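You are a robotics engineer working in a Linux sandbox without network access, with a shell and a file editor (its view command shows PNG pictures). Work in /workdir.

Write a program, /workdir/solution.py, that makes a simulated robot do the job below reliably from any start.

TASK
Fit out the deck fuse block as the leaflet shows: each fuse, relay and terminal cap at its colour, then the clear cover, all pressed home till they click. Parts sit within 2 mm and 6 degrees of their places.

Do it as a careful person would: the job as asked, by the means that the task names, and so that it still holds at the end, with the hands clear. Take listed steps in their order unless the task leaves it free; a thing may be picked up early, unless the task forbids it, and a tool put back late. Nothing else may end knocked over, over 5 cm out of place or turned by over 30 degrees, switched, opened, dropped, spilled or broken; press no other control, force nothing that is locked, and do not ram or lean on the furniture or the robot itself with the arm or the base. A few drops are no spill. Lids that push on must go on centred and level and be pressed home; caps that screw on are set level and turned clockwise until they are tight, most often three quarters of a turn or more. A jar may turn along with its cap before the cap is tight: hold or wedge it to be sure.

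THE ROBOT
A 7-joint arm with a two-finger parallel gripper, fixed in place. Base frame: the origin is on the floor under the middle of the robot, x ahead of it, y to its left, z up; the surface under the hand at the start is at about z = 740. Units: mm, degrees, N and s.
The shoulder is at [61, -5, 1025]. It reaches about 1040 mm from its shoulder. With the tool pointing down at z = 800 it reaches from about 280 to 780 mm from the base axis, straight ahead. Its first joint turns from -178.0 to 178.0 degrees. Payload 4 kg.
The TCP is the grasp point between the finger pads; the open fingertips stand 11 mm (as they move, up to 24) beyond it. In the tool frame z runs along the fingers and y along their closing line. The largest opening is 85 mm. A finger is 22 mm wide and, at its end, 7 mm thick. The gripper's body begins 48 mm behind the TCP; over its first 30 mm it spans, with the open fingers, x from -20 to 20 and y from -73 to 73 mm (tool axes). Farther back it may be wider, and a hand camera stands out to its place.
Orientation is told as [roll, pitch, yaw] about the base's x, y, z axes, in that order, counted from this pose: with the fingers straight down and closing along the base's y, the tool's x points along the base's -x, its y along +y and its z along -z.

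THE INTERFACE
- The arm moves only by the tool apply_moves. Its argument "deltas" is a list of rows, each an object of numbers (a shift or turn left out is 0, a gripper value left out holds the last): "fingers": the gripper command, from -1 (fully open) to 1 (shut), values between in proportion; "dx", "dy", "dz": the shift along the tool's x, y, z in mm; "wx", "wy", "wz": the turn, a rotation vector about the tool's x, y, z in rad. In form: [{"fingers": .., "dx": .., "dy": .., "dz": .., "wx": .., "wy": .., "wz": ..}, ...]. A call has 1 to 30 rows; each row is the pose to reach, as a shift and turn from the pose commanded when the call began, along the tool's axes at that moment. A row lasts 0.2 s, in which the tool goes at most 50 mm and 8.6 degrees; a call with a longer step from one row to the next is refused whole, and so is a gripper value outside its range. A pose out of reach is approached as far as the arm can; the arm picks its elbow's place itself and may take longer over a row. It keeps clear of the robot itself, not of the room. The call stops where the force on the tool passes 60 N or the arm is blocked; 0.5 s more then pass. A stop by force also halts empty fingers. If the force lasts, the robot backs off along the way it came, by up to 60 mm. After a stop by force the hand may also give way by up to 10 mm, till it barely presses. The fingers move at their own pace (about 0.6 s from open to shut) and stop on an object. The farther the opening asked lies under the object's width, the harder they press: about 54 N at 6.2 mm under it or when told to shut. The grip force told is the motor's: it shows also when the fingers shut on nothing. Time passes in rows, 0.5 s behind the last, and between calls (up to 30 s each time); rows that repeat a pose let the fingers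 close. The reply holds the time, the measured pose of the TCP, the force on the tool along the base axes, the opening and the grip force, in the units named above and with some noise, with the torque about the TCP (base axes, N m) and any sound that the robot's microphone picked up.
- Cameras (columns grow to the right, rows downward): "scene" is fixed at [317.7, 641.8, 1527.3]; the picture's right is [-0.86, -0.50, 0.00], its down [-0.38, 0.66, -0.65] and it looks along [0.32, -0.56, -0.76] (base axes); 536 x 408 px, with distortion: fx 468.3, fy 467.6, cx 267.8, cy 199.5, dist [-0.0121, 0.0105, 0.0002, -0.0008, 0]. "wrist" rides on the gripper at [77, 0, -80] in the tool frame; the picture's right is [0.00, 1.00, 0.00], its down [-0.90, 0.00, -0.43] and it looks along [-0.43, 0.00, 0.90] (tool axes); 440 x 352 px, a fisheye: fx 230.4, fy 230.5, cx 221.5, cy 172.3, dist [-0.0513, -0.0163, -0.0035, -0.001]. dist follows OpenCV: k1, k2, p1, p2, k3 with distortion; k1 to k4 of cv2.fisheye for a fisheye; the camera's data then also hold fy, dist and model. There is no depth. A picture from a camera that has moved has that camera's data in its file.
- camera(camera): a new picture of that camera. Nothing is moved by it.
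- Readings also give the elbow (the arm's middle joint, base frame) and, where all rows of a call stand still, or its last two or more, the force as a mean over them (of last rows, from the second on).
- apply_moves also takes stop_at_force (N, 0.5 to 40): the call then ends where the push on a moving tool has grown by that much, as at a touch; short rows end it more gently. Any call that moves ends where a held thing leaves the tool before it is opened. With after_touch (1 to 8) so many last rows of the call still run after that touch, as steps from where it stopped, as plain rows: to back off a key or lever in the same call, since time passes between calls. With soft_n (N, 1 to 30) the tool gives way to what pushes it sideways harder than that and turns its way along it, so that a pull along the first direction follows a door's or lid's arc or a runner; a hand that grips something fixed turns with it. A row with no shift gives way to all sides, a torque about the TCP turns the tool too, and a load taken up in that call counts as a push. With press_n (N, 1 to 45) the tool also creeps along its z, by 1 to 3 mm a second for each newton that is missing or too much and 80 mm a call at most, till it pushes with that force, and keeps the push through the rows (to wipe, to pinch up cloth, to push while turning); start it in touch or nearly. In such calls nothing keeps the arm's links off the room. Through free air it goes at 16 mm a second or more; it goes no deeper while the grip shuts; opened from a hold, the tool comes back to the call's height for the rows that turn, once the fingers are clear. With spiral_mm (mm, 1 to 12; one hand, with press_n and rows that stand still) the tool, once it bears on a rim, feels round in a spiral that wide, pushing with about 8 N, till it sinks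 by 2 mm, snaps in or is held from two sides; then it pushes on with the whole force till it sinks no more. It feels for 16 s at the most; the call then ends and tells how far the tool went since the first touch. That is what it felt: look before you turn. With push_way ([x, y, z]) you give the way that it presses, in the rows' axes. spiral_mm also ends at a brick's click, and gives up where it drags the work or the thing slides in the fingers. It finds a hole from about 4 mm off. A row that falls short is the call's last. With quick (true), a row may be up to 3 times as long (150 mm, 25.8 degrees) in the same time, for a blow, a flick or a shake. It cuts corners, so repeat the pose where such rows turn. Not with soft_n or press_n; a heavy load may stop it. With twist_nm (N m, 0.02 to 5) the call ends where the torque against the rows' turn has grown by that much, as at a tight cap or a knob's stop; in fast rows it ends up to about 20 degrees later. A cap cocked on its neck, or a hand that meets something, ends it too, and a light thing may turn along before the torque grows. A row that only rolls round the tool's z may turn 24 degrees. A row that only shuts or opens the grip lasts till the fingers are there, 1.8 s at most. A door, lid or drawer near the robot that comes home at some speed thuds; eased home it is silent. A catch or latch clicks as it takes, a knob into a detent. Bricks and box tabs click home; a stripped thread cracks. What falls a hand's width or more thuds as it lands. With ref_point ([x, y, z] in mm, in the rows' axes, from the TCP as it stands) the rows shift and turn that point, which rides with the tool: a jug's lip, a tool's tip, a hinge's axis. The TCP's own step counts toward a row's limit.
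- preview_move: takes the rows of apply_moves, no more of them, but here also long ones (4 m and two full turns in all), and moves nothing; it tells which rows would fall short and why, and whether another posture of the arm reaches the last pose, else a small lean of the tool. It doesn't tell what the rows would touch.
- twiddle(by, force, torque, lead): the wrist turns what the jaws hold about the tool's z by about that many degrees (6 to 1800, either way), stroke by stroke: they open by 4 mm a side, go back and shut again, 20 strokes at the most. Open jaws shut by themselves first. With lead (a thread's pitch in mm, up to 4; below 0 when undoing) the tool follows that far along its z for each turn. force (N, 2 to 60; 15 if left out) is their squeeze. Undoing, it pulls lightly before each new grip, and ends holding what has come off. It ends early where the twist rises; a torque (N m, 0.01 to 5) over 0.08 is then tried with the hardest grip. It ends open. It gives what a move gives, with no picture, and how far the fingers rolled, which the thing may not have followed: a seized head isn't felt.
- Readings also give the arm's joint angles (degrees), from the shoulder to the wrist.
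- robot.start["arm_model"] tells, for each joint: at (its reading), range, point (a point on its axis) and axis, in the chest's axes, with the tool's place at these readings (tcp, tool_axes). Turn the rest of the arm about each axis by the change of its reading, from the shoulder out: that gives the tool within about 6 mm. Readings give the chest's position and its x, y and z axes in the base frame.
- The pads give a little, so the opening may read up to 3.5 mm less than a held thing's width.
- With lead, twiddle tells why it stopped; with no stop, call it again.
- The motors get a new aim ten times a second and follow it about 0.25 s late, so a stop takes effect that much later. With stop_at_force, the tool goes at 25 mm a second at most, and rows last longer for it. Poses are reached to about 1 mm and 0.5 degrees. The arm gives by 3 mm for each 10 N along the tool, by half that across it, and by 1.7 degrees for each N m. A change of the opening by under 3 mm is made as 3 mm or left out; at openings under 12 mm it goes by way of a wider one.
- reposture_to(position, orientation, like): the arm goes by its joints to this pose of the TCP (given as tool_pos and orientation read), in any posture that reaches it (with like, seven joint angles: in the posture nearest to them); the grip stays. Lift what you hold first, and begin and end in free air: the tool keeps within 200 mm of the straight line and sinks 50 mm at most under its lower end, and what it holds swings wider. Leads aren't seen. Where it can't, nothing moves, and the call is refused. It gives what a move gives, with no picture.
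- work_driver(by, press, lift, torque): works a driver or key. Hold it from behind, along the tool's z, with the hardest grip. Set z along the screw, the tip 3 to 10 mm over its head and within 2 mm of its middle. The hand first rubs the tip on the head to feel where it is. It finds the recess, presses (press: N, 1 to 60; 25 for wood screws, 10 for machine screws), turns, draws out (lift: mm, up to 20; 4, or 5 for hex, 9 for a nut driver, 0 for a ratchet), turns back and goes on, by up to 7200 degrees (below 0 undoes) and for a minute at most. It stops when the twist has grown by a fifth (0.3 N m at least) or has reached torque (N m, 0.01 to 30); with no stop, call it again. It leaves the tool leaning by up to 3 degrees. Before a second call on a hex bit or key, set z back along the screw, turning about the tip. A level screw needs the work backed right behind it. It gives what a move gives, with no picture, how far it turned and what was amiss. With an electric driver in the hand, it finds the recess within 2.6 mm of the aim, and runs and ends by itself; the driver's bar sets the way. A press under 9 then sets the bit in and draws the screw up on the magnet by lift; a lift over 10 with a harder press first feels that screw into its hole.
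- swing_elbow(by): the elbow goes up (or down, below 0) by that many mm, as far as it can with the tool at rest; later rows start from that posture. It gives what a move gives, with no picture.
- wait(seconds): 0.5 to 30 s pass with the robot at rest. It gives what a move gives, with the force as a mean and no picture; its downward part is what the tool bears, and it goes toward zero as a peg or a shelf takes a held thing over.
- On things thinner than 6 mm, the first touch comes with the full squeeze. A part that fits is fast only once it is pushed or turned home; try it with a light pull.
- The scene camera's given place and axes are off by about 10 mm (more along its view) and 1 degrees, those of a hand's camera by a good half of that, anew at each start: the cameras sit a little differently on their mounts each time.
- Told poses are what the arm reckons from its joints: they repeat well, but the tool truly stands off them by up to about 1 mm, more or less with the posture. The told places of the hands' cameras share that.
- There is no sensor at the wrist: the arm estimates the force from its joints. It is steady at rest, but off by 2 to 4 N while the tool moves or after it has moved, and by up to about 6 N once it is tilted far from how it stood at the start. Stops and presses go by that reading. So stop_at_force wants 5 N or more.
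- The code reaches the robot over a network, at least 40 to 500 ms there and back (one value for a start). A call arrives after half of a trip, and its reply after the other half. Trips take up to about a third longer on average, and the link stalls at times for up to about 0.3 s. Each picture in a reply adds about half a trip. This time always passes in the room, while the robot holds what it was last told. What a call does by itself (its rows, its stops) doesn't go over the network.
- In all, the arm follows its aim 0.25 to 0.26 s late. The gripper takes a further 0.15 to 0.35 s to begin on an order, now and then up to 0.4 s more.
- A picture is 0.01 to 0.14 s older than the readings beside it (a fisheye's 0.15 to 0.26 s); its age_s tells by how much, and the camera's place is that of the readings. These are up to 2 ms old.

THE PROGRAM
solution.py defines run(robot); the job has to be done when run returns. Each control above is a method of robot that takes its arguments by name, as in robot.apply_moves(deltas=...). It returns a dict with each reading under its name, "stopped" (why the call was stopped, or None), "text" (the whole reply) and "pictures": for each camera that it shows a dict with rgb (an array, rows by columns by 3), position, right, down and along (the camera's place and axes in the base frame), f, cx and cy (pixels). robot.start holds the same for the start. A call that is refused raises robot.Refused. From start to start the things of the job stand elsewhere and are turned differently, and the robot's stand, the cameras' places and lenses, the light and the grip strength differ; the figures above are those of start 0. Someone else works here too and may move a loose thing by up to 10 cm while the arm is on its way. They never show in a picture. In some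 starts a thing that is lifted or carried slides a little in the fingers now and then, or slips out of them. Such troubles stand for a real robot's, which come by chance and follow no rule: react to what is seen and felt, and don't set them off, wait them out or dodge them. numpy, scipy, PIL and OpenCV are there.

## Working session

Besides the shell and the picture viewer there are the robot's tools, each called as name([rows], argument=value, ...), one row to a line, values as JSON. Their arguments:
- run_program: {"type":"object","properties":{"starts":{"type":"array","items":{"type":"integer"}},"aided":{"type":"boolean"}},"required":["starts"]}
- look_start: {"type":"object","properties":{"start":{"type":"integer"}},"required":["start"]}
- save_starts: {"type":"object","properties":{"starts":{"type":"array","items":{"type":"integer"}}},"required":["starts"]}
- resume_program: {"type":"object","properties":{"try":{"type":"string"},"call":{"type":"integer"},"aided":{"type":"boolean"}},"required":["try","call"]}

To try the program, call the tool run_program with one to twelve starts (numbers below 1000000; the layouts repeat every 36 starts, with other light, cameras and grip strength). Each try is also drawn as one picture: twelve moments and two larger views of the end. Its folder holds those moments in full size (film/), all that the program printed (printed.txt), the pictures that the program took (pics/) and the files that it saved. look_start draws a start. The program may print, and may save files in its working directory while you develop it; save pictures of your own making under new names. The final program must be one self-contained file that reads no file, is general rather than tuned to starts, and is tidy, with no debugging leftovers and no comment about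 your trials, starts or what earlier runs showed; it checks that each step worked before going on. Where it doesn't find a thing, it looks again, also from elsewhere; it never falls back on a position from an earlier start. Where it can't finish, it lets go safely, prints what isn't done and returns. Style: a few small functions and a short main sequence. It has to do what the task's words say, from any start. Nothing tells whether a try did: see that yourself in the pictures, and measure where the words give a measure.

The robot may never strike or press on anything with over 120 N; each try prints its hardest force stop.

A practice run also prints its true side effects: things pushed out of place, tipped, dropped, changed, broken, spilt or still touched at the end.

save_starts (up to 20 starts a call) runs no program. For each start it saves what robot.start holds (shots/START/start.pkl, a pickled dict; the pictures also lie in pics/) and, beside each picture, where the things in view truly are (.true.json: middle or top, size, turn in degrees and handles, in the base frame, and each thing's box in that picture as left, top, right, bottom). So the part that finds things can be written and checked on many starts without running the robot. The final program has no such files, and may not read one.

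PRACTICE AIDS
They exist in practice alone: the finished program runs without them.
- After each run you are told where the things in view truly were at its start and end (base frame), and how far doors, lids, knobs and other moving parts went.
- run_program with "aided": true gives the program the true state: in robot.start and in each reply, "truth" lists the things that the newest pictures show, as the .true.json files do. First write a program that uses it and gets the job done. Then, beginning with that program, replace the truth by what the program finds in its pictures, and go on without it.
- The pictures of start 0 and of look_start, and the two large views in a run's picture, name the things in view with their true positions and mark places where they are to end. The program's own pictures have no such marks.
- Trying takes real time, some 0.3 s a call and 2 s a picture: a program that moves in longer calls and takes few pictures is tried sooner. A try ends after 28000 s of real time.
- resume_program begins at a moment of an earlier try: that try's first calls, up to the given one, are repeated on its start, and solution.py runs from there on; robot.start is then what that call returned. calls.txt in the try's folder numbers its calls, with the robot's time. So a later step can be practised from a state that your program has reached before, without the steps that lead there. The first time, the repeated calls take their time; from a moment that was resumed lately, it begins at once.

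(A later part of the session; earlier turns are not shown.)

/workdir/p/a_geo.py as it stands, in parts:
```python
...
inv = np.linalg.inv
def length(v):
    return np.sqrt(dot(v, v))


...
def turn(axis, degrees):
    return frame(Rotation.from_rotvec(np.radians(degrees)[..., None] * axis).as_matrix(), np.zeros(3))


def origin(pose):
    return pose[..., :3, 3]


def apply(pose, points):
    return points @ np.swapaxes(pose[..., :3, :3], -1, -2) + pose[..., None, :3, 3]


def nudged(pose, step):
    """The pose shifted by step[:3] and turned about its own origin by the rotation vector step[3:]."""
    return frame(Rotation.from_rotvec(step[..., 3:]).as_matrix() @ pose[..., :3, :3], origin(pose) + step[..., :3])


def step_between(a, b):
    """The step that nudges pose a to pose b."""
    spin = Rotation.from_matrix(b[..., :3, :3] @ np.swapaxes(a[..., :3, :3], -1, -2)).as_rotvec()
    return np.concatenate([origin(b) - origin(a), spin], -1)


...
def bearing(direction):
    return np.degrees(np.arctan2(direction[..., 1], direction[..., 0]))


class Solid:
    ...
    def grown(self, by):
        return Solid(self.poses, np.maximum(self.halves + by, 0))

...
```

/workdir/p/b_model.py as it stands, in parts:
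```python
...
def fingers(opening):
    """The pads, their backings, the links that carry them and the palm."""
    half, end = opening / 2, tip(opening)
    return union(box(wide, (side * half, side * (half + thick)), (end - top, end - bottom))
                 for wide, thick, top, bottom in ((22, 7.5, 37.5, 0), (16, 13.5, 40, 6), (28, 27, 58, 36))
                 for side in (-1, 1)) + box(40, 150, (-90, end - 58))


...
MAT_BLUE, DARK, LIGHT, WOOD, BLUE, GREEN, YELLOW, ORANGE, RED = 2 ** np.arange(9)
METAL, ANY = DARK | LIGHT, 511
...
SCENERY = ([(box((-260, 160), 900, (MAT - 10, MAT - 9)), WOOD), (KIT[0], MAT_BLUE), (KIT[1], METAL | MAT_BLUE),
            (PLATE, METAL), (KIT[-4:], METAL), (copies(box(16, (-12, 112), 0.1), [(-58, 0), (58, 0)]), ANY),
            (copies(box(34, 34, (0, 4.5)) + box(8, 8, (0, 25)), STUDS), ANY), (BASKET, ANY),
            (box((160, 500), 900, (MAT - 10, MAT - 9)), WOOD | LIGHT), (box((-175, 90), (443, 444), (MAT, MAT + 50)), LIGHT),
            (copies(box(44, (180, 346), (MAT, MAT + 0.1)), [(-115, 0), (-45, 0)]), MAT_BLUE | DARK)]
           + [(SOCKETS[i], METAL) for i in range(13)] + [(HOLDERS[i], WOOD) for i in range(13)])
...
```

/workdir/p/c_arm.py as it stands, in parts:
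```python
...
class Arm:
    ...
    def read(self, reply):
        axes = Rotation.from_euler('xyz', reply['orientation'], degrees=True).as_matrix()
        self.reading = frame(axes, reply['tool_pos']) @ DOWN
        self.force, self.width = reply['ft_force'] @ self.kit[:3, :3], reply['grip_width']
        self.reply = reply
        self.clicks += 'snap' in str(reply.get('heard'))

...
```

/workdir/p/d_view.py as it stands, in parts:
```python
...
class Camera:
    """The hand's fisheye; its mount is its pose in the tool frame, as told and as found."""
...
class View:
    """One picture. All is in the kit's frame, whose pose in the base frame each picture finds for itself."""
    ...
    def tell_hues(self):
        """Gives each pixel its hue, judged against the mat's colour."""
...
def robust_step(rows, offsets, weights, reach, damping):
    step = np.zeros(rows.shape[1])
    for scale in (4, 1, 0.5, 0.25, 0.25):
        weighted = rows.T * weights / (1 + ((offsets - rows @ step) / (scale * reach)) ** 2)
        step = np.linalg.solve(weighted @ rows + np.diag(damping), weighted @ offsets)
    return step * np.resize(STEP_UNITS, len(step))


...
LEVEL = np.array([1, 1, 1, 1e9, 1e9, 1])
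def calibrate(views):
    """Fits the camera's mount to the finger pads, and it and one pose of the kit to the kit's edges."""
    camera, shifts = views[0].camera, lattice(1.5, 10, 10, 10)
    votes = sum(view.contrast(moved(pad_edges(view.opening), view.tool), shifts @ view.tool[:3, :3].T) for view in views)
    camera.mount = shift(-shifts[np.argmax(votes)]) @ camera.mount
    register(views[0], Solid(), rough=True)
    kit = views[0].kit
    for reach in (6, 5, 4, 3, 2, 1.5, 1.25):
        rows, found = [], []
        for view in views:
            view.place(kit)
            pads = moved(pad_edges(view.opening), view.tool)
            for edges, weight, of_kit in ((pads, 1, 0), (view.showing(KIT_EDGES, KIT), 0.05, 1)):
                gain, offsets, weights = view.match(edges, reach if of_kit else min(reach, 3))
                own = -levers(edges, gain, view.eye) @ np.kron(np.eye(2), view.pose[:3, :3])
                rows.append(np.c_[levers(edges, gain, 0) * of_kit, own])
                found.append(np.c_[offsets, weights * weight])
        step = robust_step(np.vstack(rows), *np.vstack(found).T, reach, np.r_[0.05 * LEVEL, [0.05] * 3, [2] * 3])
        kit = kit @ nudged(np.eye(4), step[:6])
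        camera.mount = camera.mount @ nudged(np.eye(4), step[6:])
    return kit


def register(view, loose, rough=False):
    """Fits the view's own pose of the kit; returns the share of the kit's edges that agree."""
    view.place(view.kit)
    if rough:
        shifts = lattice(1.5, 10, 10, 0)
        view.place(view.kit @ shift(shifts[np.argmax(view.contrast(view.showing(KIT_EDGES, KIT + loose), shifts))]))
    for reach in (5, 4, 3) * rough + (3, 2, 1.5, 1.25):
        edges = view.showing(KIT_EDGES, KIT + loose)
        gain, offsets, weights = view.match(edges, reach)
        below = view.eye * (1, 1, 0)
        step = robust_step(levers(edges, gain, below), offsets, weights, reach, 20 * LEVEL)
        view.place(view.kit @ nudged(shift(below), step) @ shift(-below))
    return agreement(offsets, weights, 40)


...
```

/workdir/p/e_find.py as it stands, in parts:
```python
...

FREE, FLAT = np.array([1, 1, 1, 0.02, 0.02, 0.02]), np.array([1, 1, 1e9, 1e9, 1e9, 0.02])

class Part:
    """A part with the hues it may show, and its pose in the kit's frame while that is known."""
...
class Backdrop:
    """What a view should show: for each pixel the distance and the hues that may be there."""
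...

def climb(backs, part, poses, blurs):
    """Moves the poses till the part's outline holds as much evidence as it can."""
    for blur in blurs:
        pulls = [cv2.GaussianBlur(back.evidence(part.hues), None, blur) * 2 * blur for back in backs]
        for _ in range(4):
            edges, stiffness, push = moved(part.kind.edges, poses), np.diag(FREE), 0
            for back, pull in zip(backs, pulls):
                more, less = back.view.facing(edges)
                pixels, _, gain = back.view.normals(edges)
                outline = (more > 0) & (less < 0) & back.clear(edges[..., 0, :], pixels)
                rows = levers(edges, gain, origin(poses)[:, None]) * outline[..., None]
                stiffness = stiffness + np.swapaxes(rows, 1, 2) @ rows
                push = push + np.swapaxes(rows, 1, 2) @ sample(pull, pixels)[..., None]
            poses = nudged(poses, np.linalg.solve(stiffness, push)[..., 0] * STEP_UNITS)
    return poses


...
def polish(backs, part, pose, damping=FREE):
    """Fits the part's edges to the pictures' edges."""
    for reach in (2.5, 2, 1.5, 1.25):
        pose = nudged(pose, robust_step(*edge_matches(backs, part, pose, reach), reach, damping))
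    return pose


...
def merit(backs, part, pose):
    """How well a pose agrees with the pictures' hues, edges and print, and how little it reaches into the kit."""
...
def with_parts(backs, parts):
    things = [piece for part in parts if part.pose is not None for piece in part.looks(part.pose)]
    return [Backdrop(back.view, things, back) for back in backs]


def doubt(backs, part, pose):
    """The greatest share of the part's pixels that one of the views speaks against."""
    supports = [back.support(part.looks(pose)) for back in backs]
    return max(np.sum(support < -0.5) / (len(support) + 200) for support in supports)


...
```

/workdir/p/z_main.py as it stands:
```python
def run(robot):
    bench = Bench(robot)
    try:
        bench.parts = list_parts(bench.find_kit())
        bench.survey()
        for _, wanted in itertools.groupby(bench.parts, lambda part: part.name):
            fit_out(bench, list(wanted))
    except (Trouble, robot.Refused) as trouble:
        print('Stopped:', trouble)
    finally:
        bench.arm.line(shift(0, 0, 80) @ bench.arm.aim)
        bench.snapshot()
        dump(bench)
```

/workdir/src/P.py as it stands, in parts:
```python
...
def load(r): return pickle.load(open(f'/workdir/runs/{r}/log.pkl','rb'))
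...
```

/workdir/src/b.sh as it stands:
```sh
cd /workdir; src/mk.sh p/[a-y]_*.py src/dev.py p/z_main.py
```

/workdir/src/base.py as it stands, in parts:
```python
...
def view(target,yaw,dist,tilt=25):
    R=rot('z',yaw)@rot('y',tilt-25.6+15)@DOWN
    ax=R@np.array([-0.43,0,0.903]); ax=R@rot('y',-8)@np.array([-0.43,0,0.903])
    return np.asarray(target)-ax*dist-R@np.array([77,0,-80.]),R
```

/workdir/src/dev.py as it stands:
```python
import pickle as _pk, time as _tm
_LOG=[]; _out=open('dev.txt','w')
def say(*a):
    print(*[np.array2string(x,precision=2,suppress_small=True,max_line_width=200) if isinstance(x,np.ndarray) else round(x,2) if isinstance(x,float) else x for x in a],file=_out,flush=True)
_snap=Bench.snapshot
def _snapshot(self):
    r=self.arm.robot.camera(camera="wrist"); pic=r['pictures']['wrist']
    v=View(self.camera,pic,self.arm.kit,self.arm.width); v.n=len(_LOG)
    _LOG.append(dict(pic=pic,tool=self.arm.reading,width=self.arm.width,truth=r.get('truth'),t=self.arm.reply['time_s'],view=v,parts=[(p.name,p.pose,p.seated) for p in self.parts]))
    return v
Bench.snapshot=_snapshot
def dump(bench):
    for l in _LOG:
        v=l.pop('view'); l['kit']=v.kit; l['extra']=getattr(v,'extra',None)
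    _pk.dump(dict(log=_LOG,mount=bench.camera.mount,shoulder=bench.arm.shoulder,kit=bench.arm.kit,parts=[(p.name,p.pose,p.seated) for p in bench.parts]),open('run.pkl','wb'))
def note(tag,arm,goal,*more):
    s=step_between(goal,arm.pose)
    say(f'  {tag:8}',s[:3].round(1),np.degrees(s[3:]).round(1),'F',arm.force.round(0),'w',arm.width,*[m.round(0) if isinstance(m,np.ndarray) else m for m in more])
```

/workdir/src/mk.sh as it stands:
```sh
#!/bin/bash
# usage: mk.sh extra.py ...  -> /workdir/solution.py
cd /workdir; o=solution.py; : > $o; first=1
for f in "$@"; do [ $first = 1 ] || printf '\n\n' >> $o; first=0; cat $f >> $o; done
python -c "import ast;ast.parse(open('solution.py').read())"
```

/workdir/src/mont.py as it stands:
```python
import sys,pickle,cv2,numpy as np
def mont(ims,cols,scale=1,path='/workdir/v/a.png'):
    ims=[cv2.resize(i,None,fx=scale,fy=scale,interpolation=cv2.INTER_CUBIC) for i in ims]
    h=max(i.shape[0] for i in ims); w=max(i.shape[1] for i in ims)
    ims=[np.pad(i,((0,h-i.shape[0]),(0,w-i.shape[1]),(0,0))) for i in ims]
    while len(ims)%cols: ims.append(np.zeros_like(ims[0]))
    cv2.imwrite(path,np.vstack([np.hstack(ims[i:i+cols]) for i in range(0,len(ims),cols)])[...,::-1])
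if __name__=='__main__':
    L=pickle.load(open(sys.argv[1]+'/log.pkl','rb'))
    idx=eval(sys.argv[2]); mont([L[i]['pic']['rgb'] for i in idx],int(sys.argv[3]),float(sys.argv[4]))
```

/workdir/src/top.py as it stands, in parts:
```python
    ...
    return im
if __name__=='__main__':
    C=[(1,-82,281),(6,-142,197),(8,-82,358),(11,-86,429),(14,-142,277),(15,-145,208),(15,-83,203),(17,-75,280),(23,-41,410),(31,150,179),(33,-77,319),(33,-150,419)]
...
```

```bash
cd /workdir; tail -n 9 runs/016_start5/dev.txt | cut -c1-150; tail -n 9 runs/016_start3/dev.txt | cut -c1-150; grep -v -E "near|settled|above|open|eased| at " runs/016_start9/dev.txt | grep -v '^$' | cut -c1-130; tail -n 22 runs/016_start1/calls.txt | cut -c1-200
```

```text
== blue fuse [-94.64  32.06  -9.42] stage 3 cost 40.05 w 43 4.5 slants 0.0 0.0 [-145.   -30.    -5.7] t 240.6 pic 36
confirm [0.66 0.09 3.22] 0.24 0.24 264.26 278.74 False
  near     [-0.4  0.2  0.2] [-0.   0.1 -0.1] F [-1. -0.  2.] w 51.9
  settled  [ 0.1 -0.2  0.4] [ 0.   0.  -0.1] F [-2. -0.  1.] w 51.9
  at       [-0.3  1.  -0.4] [-0.   0.1 -0.1] F [-1.  2.  1.] w 51.9 None
  shut     [0.2 0.4 0.6] [-0.2 -0.1  0.1] F [-1.  1.  3.] w 33.9
  above    [-0.4 -0.2  0.2] [ 0.3 -0.5 -0.3] F [0. 0. 1.] w 33.9
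  down     [ 0.5  0.5 -1.6] [-0.   0.1  0.2] F [-2. -0.  1.] w 33.9 [-2. -0.  0.] None

== blue fuse [-31.33 167.85 -19.45] stage 3 cost 26.13 w 34 4.5 slants 0.0 0.0 [-145.     40.    -19.45] t 206.0 pic 35
confirm [ 0.45  0.24 -0.49] 0.03 0.04 1288.94 1285.58 False
  near     [-0.1  0.4  0.1] [-0.3  0.2  0.1] F [-0. -2.  1.] w 43.5
  settled  [ 0.1 -0.2  0.4] [-0.3  0.2 -0.3] F [ 1. -2. -2.] w 43.5
  at       [-0.2  0.3 -0.5] [0.4 0.2 0.2] F [-2. -1.  0.] w 43.5 None
  shut     [-0.2  0.3 -0.3] [0.4 0.2 0.2] F [-2. -1.  0.] w 34.4
  above    [-0.2 -0.1  0.1] [-0.4  0.2 -0.2] F [-4. -1.  0.] w 34.4
  down     [ 0.  -0.3 -0.2] [ 0.  -0.1  0.3] F [-2.  0.  5.] w 34.4 [1. 1. 4.] None
== blue fuse [-45.17 191.17   0.43] stage 0 cost 1.38 w 8.9 4.5 slants 0.98 0.0 [ 26.  100.   24.1] t 83.2 pic 27
confirm [0.02 0.05 0.88] 0.02 0.02 565.04 572.96 False
  shut     [-0.9 -0.4 -0. ] [-0.1 -0.5 -0.3] F [ 1. -1.  1.] w 9.4
  down     [-0.2 -0.1  4.8] [-0.2 -0.2 -0. ] F [-2. -3.  9.] w 8.6 [-4. -1. 10.] 0
  press    [-0.5 -0.3  0.8] [-0.3 -0.6 -0. ] F [-1. -2. 13.] w 8.6 [-3. -0. 14.] 0
  press    [-0.6 -0.2  0.1] [-0.2 -0.7 -0. ] F [ 0. -3. 22.] w 8.6 [-2. -1. 23.] 1
== blue fuse [-154.06  192.1   -19.45] stage 2 cost 24.46 w 29.2 4.5 slants 0.0 0.0 [-145.     40.    -19.45] t 145.0 pic 29
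confirm [ 0.23  0.1  -0.61] 0.05 0.04 1440.81 1468.41 False
  shut     [ 0.5  0.4 -0.4] [-0.1 -0.1 -0.1] F [1. 0. 1.] w 29.2
  down     [-1.2 -0.1  0.5] [-0.4  0.3 -0.1] F [-1. -1.  1.] w 29.2 [-1. -0.  2.] stopped in row 6: the force on the tool changed 
== blue fuse [-145.     40.    -19.45] stage 1 cost 13.41 w 29.2 4.5 slants 45.0 45.0 [-45.  191.    0.3] t 174.5 pic 31
confirm [-0.23  0.9  -1.34] 0.12 0.08 445.71 510.58 False
  shut     [ 0.8  0.1 -0.1] [-0.3  0.1 -0.1] F [ 1. -2.  2.] w 29.2
  down     [ 0.2 -0.3  1.5] [ 0.2 -0.3 -0.2] F [ 0. -1.  5.] w 29.2 [-3. -2.  5.] None
== blue fuse [-45.  191.    0.3] stage 0 cost 1.38 w 8.9 4.5 slants 0.0 0.0 [-26.   25.   24.1] t 203.6 pic 33
confirm [0.44 0.39 1.18] 0.07 0.03 468.33 553.74 False
  shut     [ 0.  -0.2  0.1] [-0.1 -0.4  0.1] F [ 3. -1. -1.] w 8.6
  down     [ 0.2 -0.4  4.3] [-0.1  0.1 -0. ] F [-1. -1.  9.] w 8.6 [-3. -1.  9.] 1
  press    [-0.1 -0.2 -0.5] [-0.1 -0.3 -0.1] F [ 2. -2. 10.] w 8.6 [-0. -2. 10.] 2
== yellow fuse [-45.03 334.79   0.54] stage 0 cost 1.96 w 29.2 4.5 slants 1.24 0.0 [26.  75.  24.1] t 236.8 pic 35
confirm [-0.15  0.15 -0.97] 0.0 0.0 1018.24 1027.13 False
  shut     [-0.7  0.1  0.4] [-0.  -0.2  0.4] F [ 1.  1. -0.] w 29.2
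  down     [ 0.7 -0.8  6.6] [ 0.2  0.3 -0. ] F [-3.  1. 11.] w 29.2 [-3.  1. 11.] 2
  press    [ 0.3 -0.7  4.7] [ 0.1 -0.3 -0.1] F [-0.  1. 18.] w 29.2 [-1.  1. 18.] 2
  press    [ 0.2 -0.6  0.6] [ 0.  -0.4 -0. ] F [ 2. -0. 21.] w 29.2 [ 2.  0. 21.] 3
== yellow fuse [-82.27 369.3  -19.45] stage 2 cost 23.66 w 29.2 4.5 slants 0.0 0.0 [-145.     40.    -19.45] t 272.4 pic 37
confirm [-0.39  0.14 -0.3 ] 0.02 0.01 1426.8 1487.64 False
  shut     [-0.1 -0.4  0. ] [-0.1 -0.   0.3] F [ 0. -2. -1.] w 29.2
  down     [ 0.4 -0.  -0.8] [-0.1 -0.  -0. ] F [1. 1. 1.] w 29.2 [-0.  2. -0.] None
== yellow fuse [-145.     40.    -19.45] stage 1 cost 13.83 w 29.2 4.5 slants 45.0 45.0 [-45.  335.    0.3] t 304.5 pic 39
confirm [-0.14  2.73  2.35] 0.06 0.06 580.89 650.12 False
  shut     [0.  0.3 1. ] [-0.1  0.2  0.4] F [ 1. -2.  2.] w 29.2
  down     [ 0.4 -0.1  1.6] [0.3 0.1 0.4] F [ 2. -0.  4.] w 29.2 [ 1. -3.  5.] None
== yellow fuse [-45.  335.    0.3] stage 0 cost 1.96 w 29.2 4.5 slants 0.0 0.0 [-26.   50.   24.1] t 336.1 pic 41
confirm [0.23 0.82 0.62] 0.01 0.0 1030.84 1007.24 False
  shut     [-0.4 -0.6 -0.1] [-0.  -0.1 -0.1] F [1. 0. 0.] w 29.2
  down     [0.  0.1 5.7] [-0.1 -0.2  0. ] F [ 0. -2.  8.] w 29.2 [-0.  0. 11.] 3
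  press    [-0.2  0.   4.9] [-0.2 -0.7  0. ] F [ 0. -2. 18.] w 29.2 [-1.  0. 20.] 3
  press    [-0.5 -0.1  0. ] [-0.2 -0.8  0. ] F [ 3. -2. 21.] w 29.2 [ 3. -0. 23.] 4
== orange fuse [-45.05 263.05   0.4 ] stage 0 cost 1.96 w 29.2 4.5 slants 0.89 0.0 [-26.    0.   24.1] t 376.7 pic 43
confirm [ 0.05 -0.02 -0.32] 0.0 0.0 1030.06 1027.77 False
  shut     [ 0.6 -0.4  0.8] [ 0.3 -0.2 -0.1] F [ 2. -2.  1.] w 29.2
  down     [ 0.8 -0.7  5.1] [ 0.   0.3 -0.1] F [ 1. -2.  8.] w 29.2 [-1. -2.  9.] 4
  press    [ 0.4 -0.8  1. ] [-0.2 -0.1 -0.1] F [ 2. -3. 11.] w 29.2 [ 1. -3. 12.] 5
== orange fuse [-115.08  262.95    0.48] stage 0 cost 2.02 w 29.2 4.5 slants 0.85 0.0 [26.  50.  24.1] t 415.4 pic 45
confirm [-0.02 -0.01  0.98] 0.0 0.0 1028.76 1027.26 False
  shut     [ 0.4  0.2 -0.2] [-0.3  0.2 -0.2] F [ 1. -0. -1.] w 29.2
  down     [-0.3  0.2  6.3] [ 0.   0.  -0.1] F [-3. -0. 11.] w 29.2 [-4.  1. 11.] 5
  press    [-0.8  0.1  5.6] [ 0.  -0.5 -0.1] F [-3.  0. 20.] w 29.2 [-4.  1. 20.] 5
  press    [-0.6  0.   1. ] [ 0.  -0.8 -0.1] F [-0. -0. 23.] w 29.2 [-1.  1. 23.] 6
== green fuse [-43.09 375.   -19.45] stage 2 cost 23.5 w 29.2 4.5 slants 0.0 0.0 [-145.     40.    -19.45] t 452.8 pic 47
confirm [-0.18  0.16 -1.03] 0.04 0.02 1416.62 1435.37 False
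  shut     [0.4 1.  0.8] [ 0.  -0.1 -0.3] F [ 1. -2.  2.] w 29.2
  down     [-0.5  0.1  0.3] [-0.1 -0.2 -0.2] F [ 1. -1.  2.] w 29.2 [ 0. -0.  3.] None
== green fuse [-145.     40.    -19.45] stage 1 cost 13.23 w 29.2 4.5 slants 45.0 45.0 [-45.  335.    0.3] t 486.8 pic 49
confirm [-0.23  1.94  0.39] 0.05 0.05 732.33 792.48 False
  shut     [ 0.1  0.2 -0. ] [-0.6  0.1  0.1] F [ 0. -2. -0.] w 29.2
  down     [-0.   0.2 13.6] [-0.2 -0.  -0. ] F [ 1.  0. -1.] w 29.2 [ 0. -0.  1.] stopped in row 4: the force on the tool changed 
== green fuse [-45.  335.    0.3] stage 0 cost 1.37 w 8.9 4.5 slants 0.0 0.0 [-26.  100.   24.1] t 521.3 pic 51
confirm [1.6  0.33 0.61] 0.06 0.1 439.16 439.93 False
  shut     [-0.2 -0.4 -0.2] [-0.3  0.3  0. ] F [ 2. -1. -1.] w 8.6
  down     [ 0.  -0.1 12.8] [-0.1  0.3  0.1] F [-2. -2. 21.] w 8.6 [-4. -1. 21.] 6
  press    [ 0.  -0.  12.6] [ 0.  -0.1  0.1] F [-1. -2. 31.] w 8.6 [-3. -1. 31.] 6
  press    [2.2 0.1 9.5] [ 0.  -0.8  0.1] F [ 3. -2. 35.] w 8.6 [ 0. -1. 35.] 6
  press    [3.9 0.1 7. ] [ 0.  -1.3  0.1] F [ 7. -1. 35.] w 8.6 [ 4. -0. 35.] 6
  press    [ 5.3 -0.   3.9] [ 0.  -1.7  0.1] F [11. -2. 34.] w 8.6 [ 8. -1. 35.] 6
  press    [6.4 0.2 0.2] [ 0.  -2.2  0.1] F [15. -1. 33.] w 8.6 [12.  0. 33.] 6
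  press    [ 6.8  0.1 -1.6] [ 0.  -2.6  0.1] F [15. -1. 39.] w 8.6 [12.  0. 39.] 6
  press    [ 6.6  0.1 -1.7] [ 0.  -2.9  0.1] F [15. -2. 41.] w 8.6 [12. -0. 42.] 6
NOT SEATED
== green fuse [-85.37 287.73 -11.01] stage 2 cost 26.25 w 29.2 4.5 slants 32.38 22.5 [-145.     40.    -19.45] t 564.9 pic 53
confirm [ 0.32 -0.23  0.3 ] 0.07 0.07 879.65 893.99 False
  shut     [-1.   0.2  0.9] [0.2 0.1 0.1] F [ 1. -0. -0.] w 30.2
  down     [-0.8 -0.3  5.2] [ 0.1 -0.3 -0.2] F [0. 0. 1.] w 30.2 [-1. -0.  2.] stopped in row 6: the force on the tool changed by 
== green fuse [-145.     40.    -19.45] stage 1 cost 13.84 w 29.2 4.5 slants 45.0 45.0 [-45.  335.    0.3] t 598.8 pic 55
confirm [ 2.3   0.83 -3.65] 0.08 0.03 599.43 794.59 False
  shut     [-0.3  0.2 -0.2] [ 0.2 -0.2  0.4] F [ 2.  1. -1.] w 29.2
  down     [-0.5 -0.1 -0.2] [0.4 0.2 0. ] F [-2. -1.  5.] w 29.2 [-3. -2.  4.] None
== green fuse [-45.  335.    0.3] stage 0 cost 2.0 w 29.2 4.5 slants 0.0 0.0 [26.  25.  24.1] t 631.6 pic 57
confirm [0.35 0.28 0.78] 0.02 0.02 930.7 969.18 False
  shut     [-0.4  0.2  0.2] [-0.3 -0.4  0.2] F [ 0. -2.  2.] w 29.2
  down     [0.2 0.8 6. ] [-0.   0.3 -0.1] F [-1.  0.  9.] w 29.2 [-2.  1.  9.] 6
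  press    [0.  0.6 4.7] [ 0.  -0.2 -0.1] F [-2.  1. 16.] w 29.2 [-3.  1. 17.] 6
  press    [-0.3  0.6  0.5] [ 0.  -0.5 -0.1] F [ 2. -1. 19.] w 29.2 [ 1. -0. 19.] 7
== red fuse [-45.29 227.08   0.46] stage 0 cost 2.0 w 29.2 4.5 slants 1.0 0.0 [-26.   75.   24.1] t 669.4 pic 59
confirm [ 0.01 -0.03  0.81] 0.0 0.0 965.07 962.59 False
  shut     [0.1 0.3 0.2] [ 0.3  0.1 -0.1] F [ 1. -1. -0.] w 29.2
TROUBLE stopped in row 15: the held thing left the tool; the commanded pose is now the measured one
== red fuse [-115.19  227.06    0.25] stage 0 cost 2.01 w 29.2 4.5 slants 0.89 0.0 [26.   0.  24.1] t 704.3 pic 64
confirm [ 0.06 -0.21 -0.24] 0.0 0.0 1024.1 1030.58 False
  shut     [ 0.1 -0.5  0.2] [0.2 0.1 0.4] F [ 3. -2. -0.] w 29.2
  down     [ 0.3 -1.   6.4] [ 0.1 -0.4  0.1] F [-2. -2.  8.] w 29.2 [-1. -1.  9.] 7
  press    [-0.  -0.9  5. ] [ 0.1 -0.8  0.1] F [-1. -2. 15.] w 29.2 [-0. -1. 17.] 7
  press    [-0.2 -0.7  0.3] [-0.  -0.9  0.1] F [-0. -0. 20.] w 29.2 [ 0.  1. 21.] 8
== red fuse [-74.95 176.94 -11.76] stage 3 cost 26.69 w 35 4.5 slants 10.0 10.0 [-145.    110.    -11.07] t 747.3 pic 66
confirm [-0.08 -0.46  2.1 ] 0.03 0.02 1321.2 1375.76 True
  shut     [-0.7  0.4  0.5] [-0.1  0.2 -0.1] F [ 1. -1.  1.] w 33.8
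  down     [ 0.4  0.4 -0.7] [-0.1 -0.1  0. ] F [ 1. -2. -1.] w 33.8 [ 1. -1.  1.] None
134 247.6 s apply_moves
135 249.7 s apply_moves
136 254.9 s apply_moves
137 255.1 s camera
138 257.2 s apply_moves
139 258.6 s apply_moves
140 259.9 s apply_moves
141 261.1 s apply_moves
142 263.4 s apply_moves
143 269.3 s apply_moves
144 271.0 s apply_moves
145 272.5 s apply_moves
146 276.8 s apply_moves
147 277.0 s camera
148 279.1 s apply_moves
149 280.4 s apply_moves
150 281.7 s apply_moves
151 283.2 s apply_moves
152 285.2 s apply_moves
153 287.2 s apply_moves
154 288.7 s apply_moves
155 288.9 s camera
```

```bash
cd /workdir; grep -v -E "near|settled|eased" runs/016_start5/dev.txt | grep -v '^$' | sed -n '9,30p' | cut -c1-150; cat > src/pv.py <<'E'
from lay import *
def getrun(r):
    D=pickle.load(open(f'/workdir/runs/{r}/run.pkl','rb')); L=D['log']; cam=Camera(L[0]['pic'],L[0]['tool']); cam.mount=D['mount']
    return D,L,cam
def getview(L,cam,i):
    l=L[i]; v=View(cam,l['pic'],l['kit'],l['width']); v.n=i; return v
if __name__=='__main__':
    ims=[]; sc=float(os.environ.get('SC',1)); crop=os.environ.get('CROP')
    for a in sys.argv[1:]:
        r,idx=a.split(':'); D,L,cam=getrun(r)
        for i in eval(f'[{idx}]'):
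            im=L[i]['pic']['rgb'].copy()
            if crop: im=im[110:300,130:310].copy()
            im=cv2.resize(im,None,fx=sc,fy=sc,interpolation=cv2.INTER_CUBIC)
            cv2.putText(im,str(i),(4,16),0,0.6,(255,0,255),2); ims.append(im)
    mont(ims,int(os.environ.get('COLS',3)))
E
cd src; python pv.py 016_start1:35,36,37 016_start5:29,30,31
```

```text
== blue fuse [-151.12  168.79  -19.45] stage 2 cost 23.74 w 29.2 4.5 slants 0.0 0.0 [-145.    -30.    -19.45] t 165.6 pic 29
confirm [0.38 0.09 0.53] 0.04 0.04 1501.64 1504.3 False
  at       [ 0.2 -0.4 -0.5] [ 0.1  0.4 -0. ] F [-1.  0.  0.] w 38.3 None
  shut     [ 0.3 -0.5 -0.3] [ 0.   0.3 -0. ] F [-1.  0.  1.] w 29.3
  above    [ 0.1  0.3 -0.7] [-0.3 -0.1  0.2] F [-1. -1.  0.] w 29.3
  down     [ 0.3 -0.3 -0.3] [0.3 0.1 0.2] F [-1.  1.  3.] w 29.3 [-0.  2.  3.] None
  open     [ 0.3 -0.2 -0.4] [ 0.3  0.1 -0.2] F [-1.  1.  2.] w 35.7
== blue fuse [-145.    -30.    -19.45] stage 1 cost 13.42 w 29.2 4.5 slants 45.0 45.0 [-45.  191.    0.3] t 196.9 pic 31
confirm [ 0.86 -2.21 -3.39] 0.09 0.06 528.15 662.53 False
  at       [-0.2 -0.1 -0.7] [0.1 0.1 0. ] F [-1.  1.  1.] w 38.9 None
  shut     [-0.2 -0.2 -0.5] [0.1 0.1 0. ] F [-1.  1.  2.] w 29.6
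TROUBLE stopped in row 11: the held thing left the tool; the commanded pose is now the measured one
== blue fuse [-94.64  32.06  -9.42] stage 3 cost 40.05 w 43 4.5 slants 0.0 0.0 [-145.   -30.    -5.7] t 240.6 pic 36
confirm [0.66 0.09 3.22] 0.24 0.24 264.26 278.74 False
  at       [-0.3  1.  -0.4] [-0.   0.1 -0.1] F [-1.  2.  1.] w 51.9 None
  shut     [0.2 0.4 0.6] [-0.2 -0.1  0.1] F [-1.  1.  3.] w 33.9
  above    [-0.4 -0.2  0.2] [ 0.3 -0.5 -0.3] F [0. 0. 1.] w 33.9
  down     [ 0.5  0.5 -1.6] [-0.   0.1  0.2] F [-2. -0.  1.] w 33.9 [-2. -0.  0.] None
```

View /workdir/v/a.png

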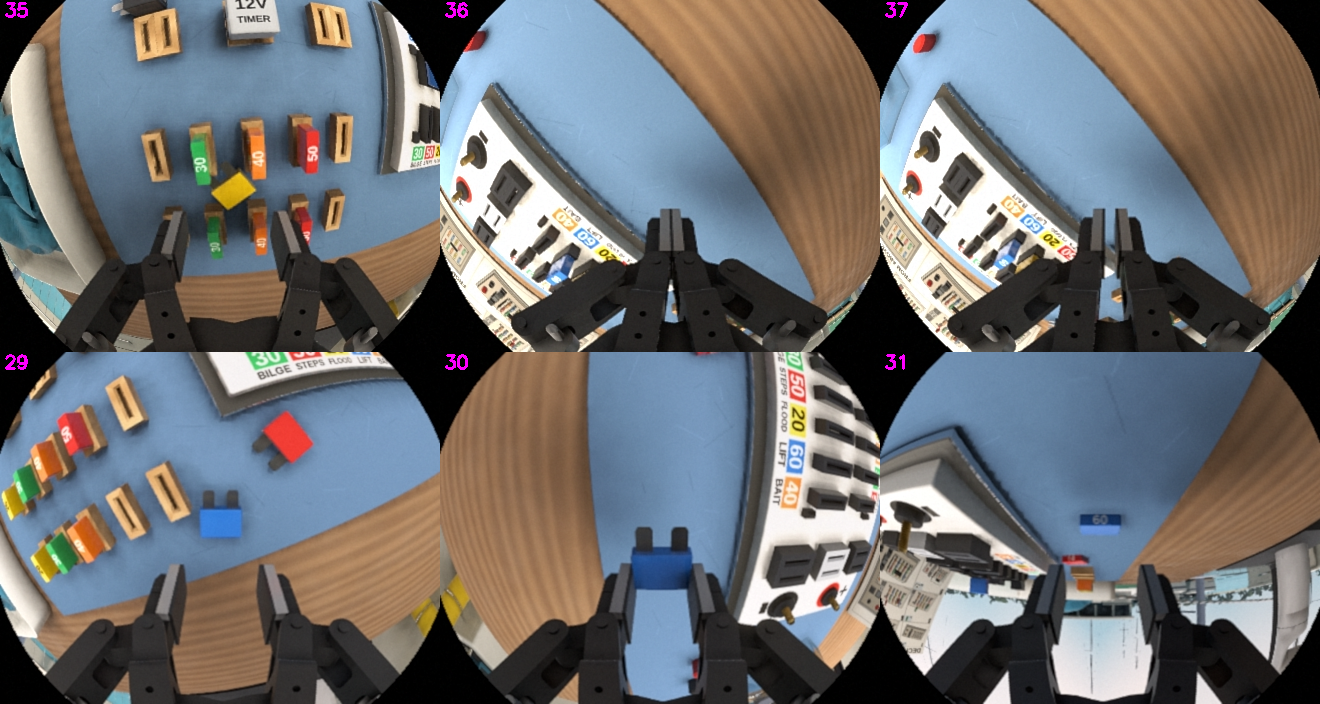

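```bash
cd /workdir/src; cat > t29.py <<'E'
from pv import *
D,L,cam=getrun('016_start1')
for i in range(25,38): k=L[i]['kit']; print(i,origin(k).round(1),bearing(k[:3,0]).round(2),end=' | ')
print()
for r in ('016_start9','016_start5','016_start1','016_start3'):
    D,L,cam=getrun(r)
    for i,l in enumerate(L):
        if l['extra']:
            n,h,st=l['extra'][:3]; P=l['tool']@inv(h)
            T=[t for t in l['truth'] if n.split()[0] in t['name'] and n.split()[1] in t['name']]
            if not T: print(r,i,'none'); continue
            t=min(T,key=lambda t:length(np.array(t['centre'])-origin(P)))
            c=apply(P,np.array([[0,0,-6.25]]))[0]
            print(r[4:],i,n,st,'w',l['width'],((np.array(t['centre'])-c)@l['tool'][:3,:3]).round(1),t.get('tilt'))
print(t)
E
OMP_NUM_THREADS=1 python t29.py; CROP=1 SC=1.5 COLS=5 python pv.py 016_start9:28,32,34,36,40,42,50,52,56,58
```

```text
25 [ 625.5 -154.6  772.6] 0.02 | 26 [ 625.5 -154.4  772.7] 0.0 | 27 [ 625.4 -154.4  772.9] -0.0 | 28 [ 625.4 -154.   772.9] 0.02 | 29 [ 625.4 -154.5  772.6] 0.03 | 30 [ 625.3 -154.7  772.4] -0.02 | 31 [ 625.5 -154.4  772.7] 0.05 | 32 [ 625.1 -154.3  772.7] -0.02 | 33 [ 625.  -154.5  772.9] -0.03 | 34 [ 625.4 -154.   773. ] 0.02 | 35 [ 625.8 -154.5  772.6] 0.07 | 36 [ 624.7 -156.   772.2] -0.28 | 37 [ 624.7 -156.   772.2] -0.28 | 
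start9 28 blue fuse 0 w 8.6 [-1.1  0.4  0.4] 1
start9 30 blue fuse 2 w 29.2 [-0.3 -1.8  1.8] 90
start9 32 blue fuse 1 w 29.2 [-0.3 -1.6  2.4] 1
start9 34 blue fuse 0 w 8.6 [-1.2  0.3  0.7] 1
start9 36 yellow fuse 0 w 29.2 [0.8 2.5 1.7] 1
start9 38 yellow fuse 2 w 29.2 [ 0.5 -1.5  0.9] 90
start9 40 yellow fuse 1 w 29.2 [-1.5 -2.   2.1] 1
start9 42 yellow fuse 0 w 29.2 [-0.5 -1.   1.5] 0
start9 44 orange fuse 0 w 29.2 [ 0.4 -1.8  1.6] 1
start9 46 orange fuse 0 w 29.2 [0.8 1.4 2. ] 1
start9 48 green fuse 2 w 29.2 [0.2 2.1 2.2] 90
start9 50 green fuse 1 w 29.2 [-1.5 -2.   2.3] 0
start9 52 green fuse 0 w 8.6 [-5.4  0.7  1.7] 0
start9 54 green fuse 2 w 30.2 [0.5 0.2 4.3] 78
start9 56 green fuse 1 w 29.2 [-0.5 -1.5  0.3] 1
start9 58 green fuse 0 w 29.2 [0.7 2.6 2.3] 0
start9 65 red fuse 0 w 29.2 [0.7 1.7 2. ] 1
start9 67 red fuse 3 w 33.8 [-2.   0.1  2.2] 90
start5 28 blue fuse 0 w 8.7 [-0.7 -0.5 -0.3] 1
start5 30 blue fuse 2 w 29.3 [-0.8 -0.   0.2] 90
start5 37 blue fuse 3 w 33.9 [-1.1  0.6  3.9] 90
start1 28 blue fuse 0 w 8.8 [-0.3  1.   0.4] 0
start1 30 blue fuse 1 w 29.2 [-1.5 -1.4  1.1] 1
start1 32 blue fuse 0 w 8.8 [-0.7  0.3 -0.2] 1
start1 34 yellow fuse 0 w 29.2 [-0.  -0.4  0.3] 2
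start1 36 yellow fuse 3 w 0.0 [-84.5 -77.7  17. ] 1
start3 28 blue fuse 0 w 8.7 [-0.4 -0.6 -0.8] 1
start3 34 blue fuse 0 w 8.7 [ 0.2  0.5 -0.1] 0
start3 36 blue fuse 3 w 34.4 [ 0.4 -0.  -0.5] 89
{'name': 'blue maxi fuse', 'centre': [480.0, -209.0, 808.0], 'size': [9.0, 29.0, 34.0], 'yaw': 132.0, 'tilt': 89, 'foot_top_z': [804.0, 813.0]}
```

View /workdir/v/a.png

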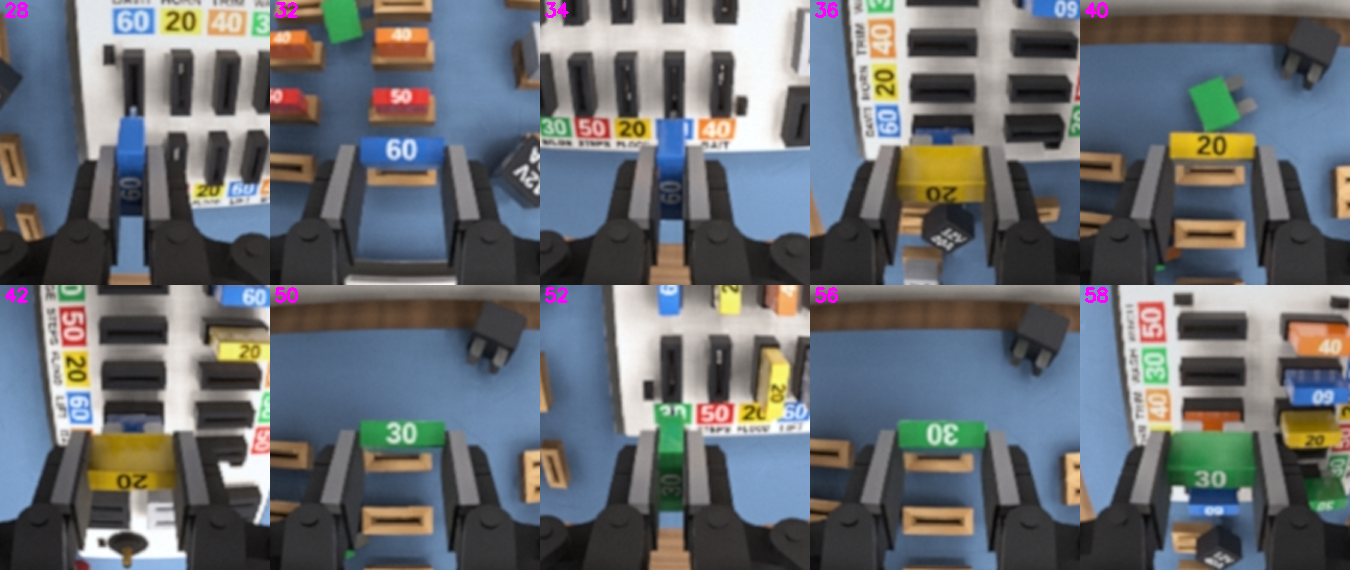

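```bash
cd /workdir
cat > solution.py <<'E'
import numpy as np
def run(robot):
    def mv(rows,**k):
        r=robot.apply_moves(deltas=rows,**k); print(np.round(r['tool_pos'],1),np.round(r['ft_force']),r['grip_width'],r['grasp_force'],r['stopped']); return r
    robot.camera(camera='wrist')
    mv([{'fingers':1}]*2); robot.camera(camera='wrist')
    for k in range(4):
        mv([{'dz':-3},{'dz':-5},{'dz':-5}]); robot.camera(camera='wrist')
E
```

```text
(no output)
```

resume_program(try="016_start1", call=142)

```text
start 1: the program ran to its end; ended at 276 s after 11 calls; force stops 0; side effects: fb fuse1 is still touched; picture: runs/017_start1/film.png
truly, at the start (base frame, mm): blue maxi fuse middle [478.0, -11.0, 753.0], turned -128.0 degrees; blue maxi fuse middle [580.0, 36.0, 767.0], turned -90.0 degrees; yellow maxi fuse middle [548.0, 130.0, 753.0], turned 29.0 degrees; yellow maxi fuse middle [580.0, 180.0, 767.0], turned -90.0 degrees; orange maxi fuse middle [510.0, 108.0, 767.0], turned -90.0 degrees; orange maxi fuse middle [580.0, 108.0, 767.0], turned -90.0 degrees; green maxi fuse middle [510.0, 144.0, 767.0], turned -90.0 degrees; green maxi fuse middle [580.0, 144.0, 767.0], turned -90.0 degrees; red maxi fuse middle [510.0, 72.0, 767.0], turned -90.0 degrees; red maxi fuse middle [580.0, 72.0, 767.0], turned -90.0 degrees; black plug-in relay middle [706.0, 175.0, 763.0], turned 50.0 degrees; grey plug-in relay middle [670.0, 103.0, 769.0], turned -90.0 degrees; black plug-in relay middle [740.0, 54.0, 763.0], turned -27.0 degrees; red terminal cap middle [528.0, -356.0, 761.0], turned -136.0 degrees; black terminal cap middle [512.0, -492.0, 761.0], turned -108.0 degrees; clear fuse cover middle [635.0, -415.0, 780.0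], turned -90.0 degrees
truly, at the end (base frame, mm): blue maxi fuse middle [652.0, -55.0, 791.0], turned -90.0 degrees; blue maxi fuse middle [600.0, -130.0, 791.0], turned -90.0 degrees; yellow maxi fuse middle [552.0, 130.0, 772.0], turned 58.0 degrees; yellow maxi fuse middle [600.0, -105.0, 791.0], turned -90.0 degrees; orange maxi fuse middle [510.0, 108.0, 767.0], turned -90.0 degrees; orange maxi fuse middle [580.0, 108.0, 767.0], turned -90.0 degrees; green maxi fuse middle [510.0, 144.0, 767.0], turned -90.0 degrees; green maxi fuse middle [581.0, 144.0, 767.0], turned -90.0 degrees; red maxi fuse middle [510.0, 72.0, 767.0], turned -90.0 degrees; red maxi fuse middle [580.0, 72.0, 767.0], turned -90.0 degrees; black plug-in relay middle [707.0, 175.0, 763.0], turned 50.0 degrees; grey plug-in relay middle [671.0, 103.0, 769.0], turned -90.0 degrees; black plug-in relay middle [741.0, 54.0, 763.0], turned -29.0 degrees; red terminal cap middle [528.0, -356.0, 761.0], turned -136.0 degrees; black terminal cap middle [512.0, -492.0, 761.0], turned -108.0 degrees; clear fuse cover middle [635.0, -415.0, 780.0], turned -90.0 degrees
[549.3 132.  773.3] [-2.  4.  3.] 41.5 61.7 None
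[549.2 132.  773.3] [ 1.  4. -7.] 41.2 61.5 None
[545.9 128.5 781.8] [-7. -0.  1.] 39.2 61.5 None
[549.5 129.4 787.2] [-1.  0.  1.] 39.2 61.7 None
[549.4 129.6 792.4] [-1. -1.  0.] 39.2 61.3 None
```

```bash
cd /workdir; ls runs/017_start1/pics | tail -14; python - <<'E'
import glob,cv2,sys
sys.path.insert(0,'src')
from mont import mont
F=sorted(glob.glob('runs/017_start1/pics/*wrist.png'))[-6:]
mont([cv2.imread(f)[110:270,140:300,::-1] for f in F],3,2.5)
E
```

```text
172_wrist.json
172_wrist.png
174_wrist.json
174_wrist.png
176_wrist.json
176_wrist.png
178_wrist.json
178_wrist.png
180_wrist.json
180_wrist.png
183_wrist.json
183_wrist.png
```

View /workdir/v/a.png

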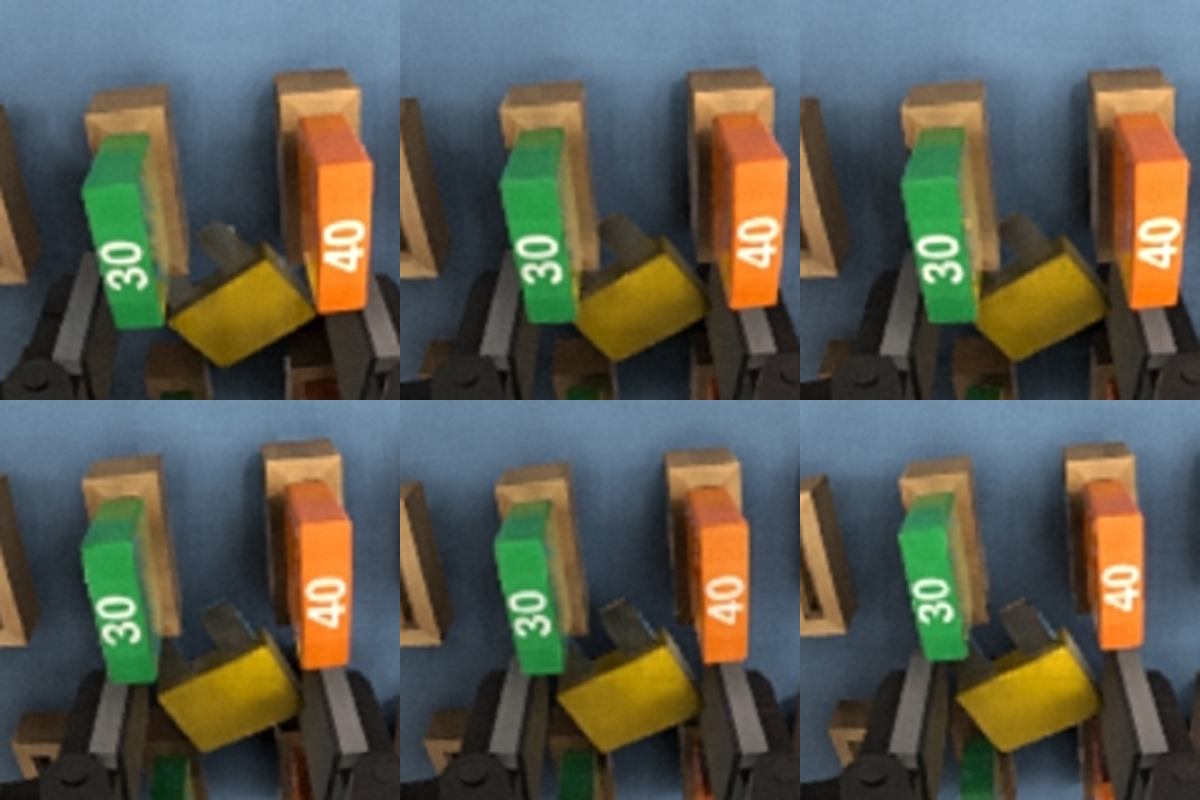

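```bash
cd /workdir; python - <<'E'
s=open('p/d_view.py').read()
s=s.replace("weighted @ rows + np.diag(damping)","weighted @ rows + damping")
s=s.replace("reach, np.r_[0.05 * LEVEL, [0.05] * 3, [2] * 3])","reach, np.diag(np.r_[0.05 * LEVEL, [0.05] * 3, [2] * 3]))")
s=s.replace("reach, 20 * LEVEL)","reach, np.diag(20 * LEVEL))")
open('p/d_view.py','w').write(s)
s=open('p/e_find.py').read()
s=s.replace("FREE, FLAT = np.array([1, 1, 1, 0.02, 0.02, 0.02]), np.array([1, 1, 1e9, 1e9, 1e9, 0.02])","# How much a fit is damped in each shift and turn.\nFREE, FLAT = np.diag([1, 1, 1, 0.02, 0.02, 0.02]), np.diag([1, 1, 1e9, 1e9, 1e9, 0.02])")
s=s.replace("def climb(backs, part, poses, blurs):","def climb(backs, part, poses, blurs, damping=FREE):").replace("poses), np.diag(FREE), 0","poses), damping, 0")
open('p/e_find.py','w').write(s)
E
cd src; cat > t30.py <<'E'
from pv import *
def parts_at(l):
    out=[]
    for n,q,s in l['parts']:
        p=Part(KINDS[n.split()[1]],CN.get(n.split()[0],DARK)); p.pose=q; p.seated=s; out.append(p)
    return out
def in_hand(back,part,hold,d=(1,1e9,1,1e9,0.1,1e9)):
    tool=back.view.tool; axes=np.kron(np.eye(2),tool[:3,:3]); damping=axes@np.diag(d)@axes.T
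    pose=tool@inv(hold)
    starts=np.array([nudged(pose,axes@(x,0,z,0,a,0)) for x,z,a in [(0,0,0),(-4,0,0),(4,0,0),(0,5,0),(0,0,.2),(0,0,-.2)]])
    C=[pose]+list(climb([back],part,starts,(3,2,1),10*damping))
    C=[polish([back],part,c,damping) for c in C]
    M=[merit([back],part,c) for c in C]
    S=[np.r_[(step_between(pose,c)@axes)[[0,2,4]]*(1,1,57.3)] for c in C]
    return C,M,S,merit([back],part,pose)
if __name__=='__main__':
  ims=[]
  for r in sys.argv[1:]:
    D,L,cam=getrun(r)
    for i,l in enumerate(L):
        if l['extra'] and l['extra'][2]<3:
            n,h,st=l['extra'][:3]; v=View(cam,l['pic'],l['kit'],l['width']+5); getview(L,cam,1).tell_hues(); v.tell_hues()
            P=parts_at(l); part=Part(KINDS[n.split()[1]],CN.get(n.split()[0],DARK))
            back,=with_parts([Backdrop(v,SCENERY+[(v.fingers.grown(2),ANY)])],P)
            C,M,S,m0=in_hand(back,part,h); k=np.argmax(M)
            print(r[4:],i,n[:3],st,round(l['width']),f'{m0:.0f}',S[0].round(1),f'{M[0]:.0f}',S[k].round(1),f'{M[k]:.0f}',f'{doubt([back],part,C[k]):.2f}')
E
OMP_NUM_THREADS=1 python t30.py 016_start9 016_start1 016_start5 016_start3
```

```text
start9 28 blu 0 9 698 [ 0.5 -0.6  0. ] 702 [ 0.5 -0.6  0. ] 702 0.06
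start9 30 blu 2 29 2401 [-0.1 -0.3  1.4] 2404 [-1.3  1.1  2.8] 2440 0.04
start9 32 blu 1 29 718 [-0.  -0.5  0.4] 674 [ 1.   1.2 15.4] 732 0.06
start9 34 blu 0 9 619 [ 1.  -1.1 -0.3] 636 [ 1.  -1.1 -0.3] 636 0.04
start9 36 yel 0 29 1983 [-0.1 -0.1  2.4] 2040 [-2.1  2.7  4.3] 2041 0.02
start9 38 yel 2 29 2438 [-0.7  1.2 -0.4] 2492 [-1.3  2.1 -0.2] 2501 0.02
start9 40 yel 1 29 739 [-0.5  0.8 -2.9] 760 [0.4 2.6 7. ] 961 0.00
start9 42 yel 0 29 1928 [-0.5  0.8  0.4] 1935 [-3.2  3.6  7.4] 2062 0.01
start9 44 ora 0 29 1747 [0.2 0.5 0.9] 1795 [-3.1  5.   3.6] 1808 0.01
start9 46 ora 0 29 1821 [ 0.2  0.6 -0.5] 1909 [ 0.2  0.6 -0.5] 1909 0.02
start9 48 gre 2 29 2038 [0.3 0.6 0.1] 2096 [0.4 0.1 3.1] 2113 0.04
start9 50 gre 1 29 956 [ 0.1 -0.4  0.3] 906 [-0.   0.6  2.9] 970 0.01
start9 52 gre 0 9 739 [-0.   0.4  0.2] 747 [-5.4  1.1  0.9] 889 0.01
start9 54 gre 2 30 675 [-0.2 -0.1  1.5] 759 [-0.3  1.3 14.1] 954 0.13
start9 56 gre 1 29 973 [-0.5  0.4  0.2] 940 [0.9 0.2 2.2] 1100 0.00
start9 58 gre 0 29 1926 [-0.6  0.7  2.4] 1916 [-1.   1.3  1.8] 1932 0.02
start9 65 red 0 29 1824 [-1.1  1.6 -0.8] 1876 [-2.2  2.8 -0.1] 1894 0.01
start1 28 blu 0 9 469 [ 0.1 -0.7  1.3] 490 [-4.   3.7 -1.2] 496 0.07
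start1 30 blu 1 29 857 [-0.4 -0.5  1.4] 923 [-1.8  1.3  1.4] 931 0.02
start1 32 blu 0 9 434 [-0.6 -0.1  1.6] 458 [-2.8  2.2  0.3] 492 0.07
start1 34 yel 0 29 1493 [-1.1  0.7 -0.4] 1578 [-2.7  2.7  1.4] 1593 0.00
start5 28 blu 0 9 694 [-0.9  0.6  2.3] 736 [-1.5  1.3  2.2] 752 0.04
start5 30 blu 2 29 2581 [-0.9  0.1 -1.6] 2744 [-1.9  1.3 -2.7] 2808 0.04
start3 28 blu 0 9 531 [ 0.1 -0.6  0.4] 546 [-2.3  1.9  0.3] 553 0.04
start3 34 blu 0 9 533 [-1.1  0.5  1.5] 579 [-2.1  2.   1.6] 603 0.04
```

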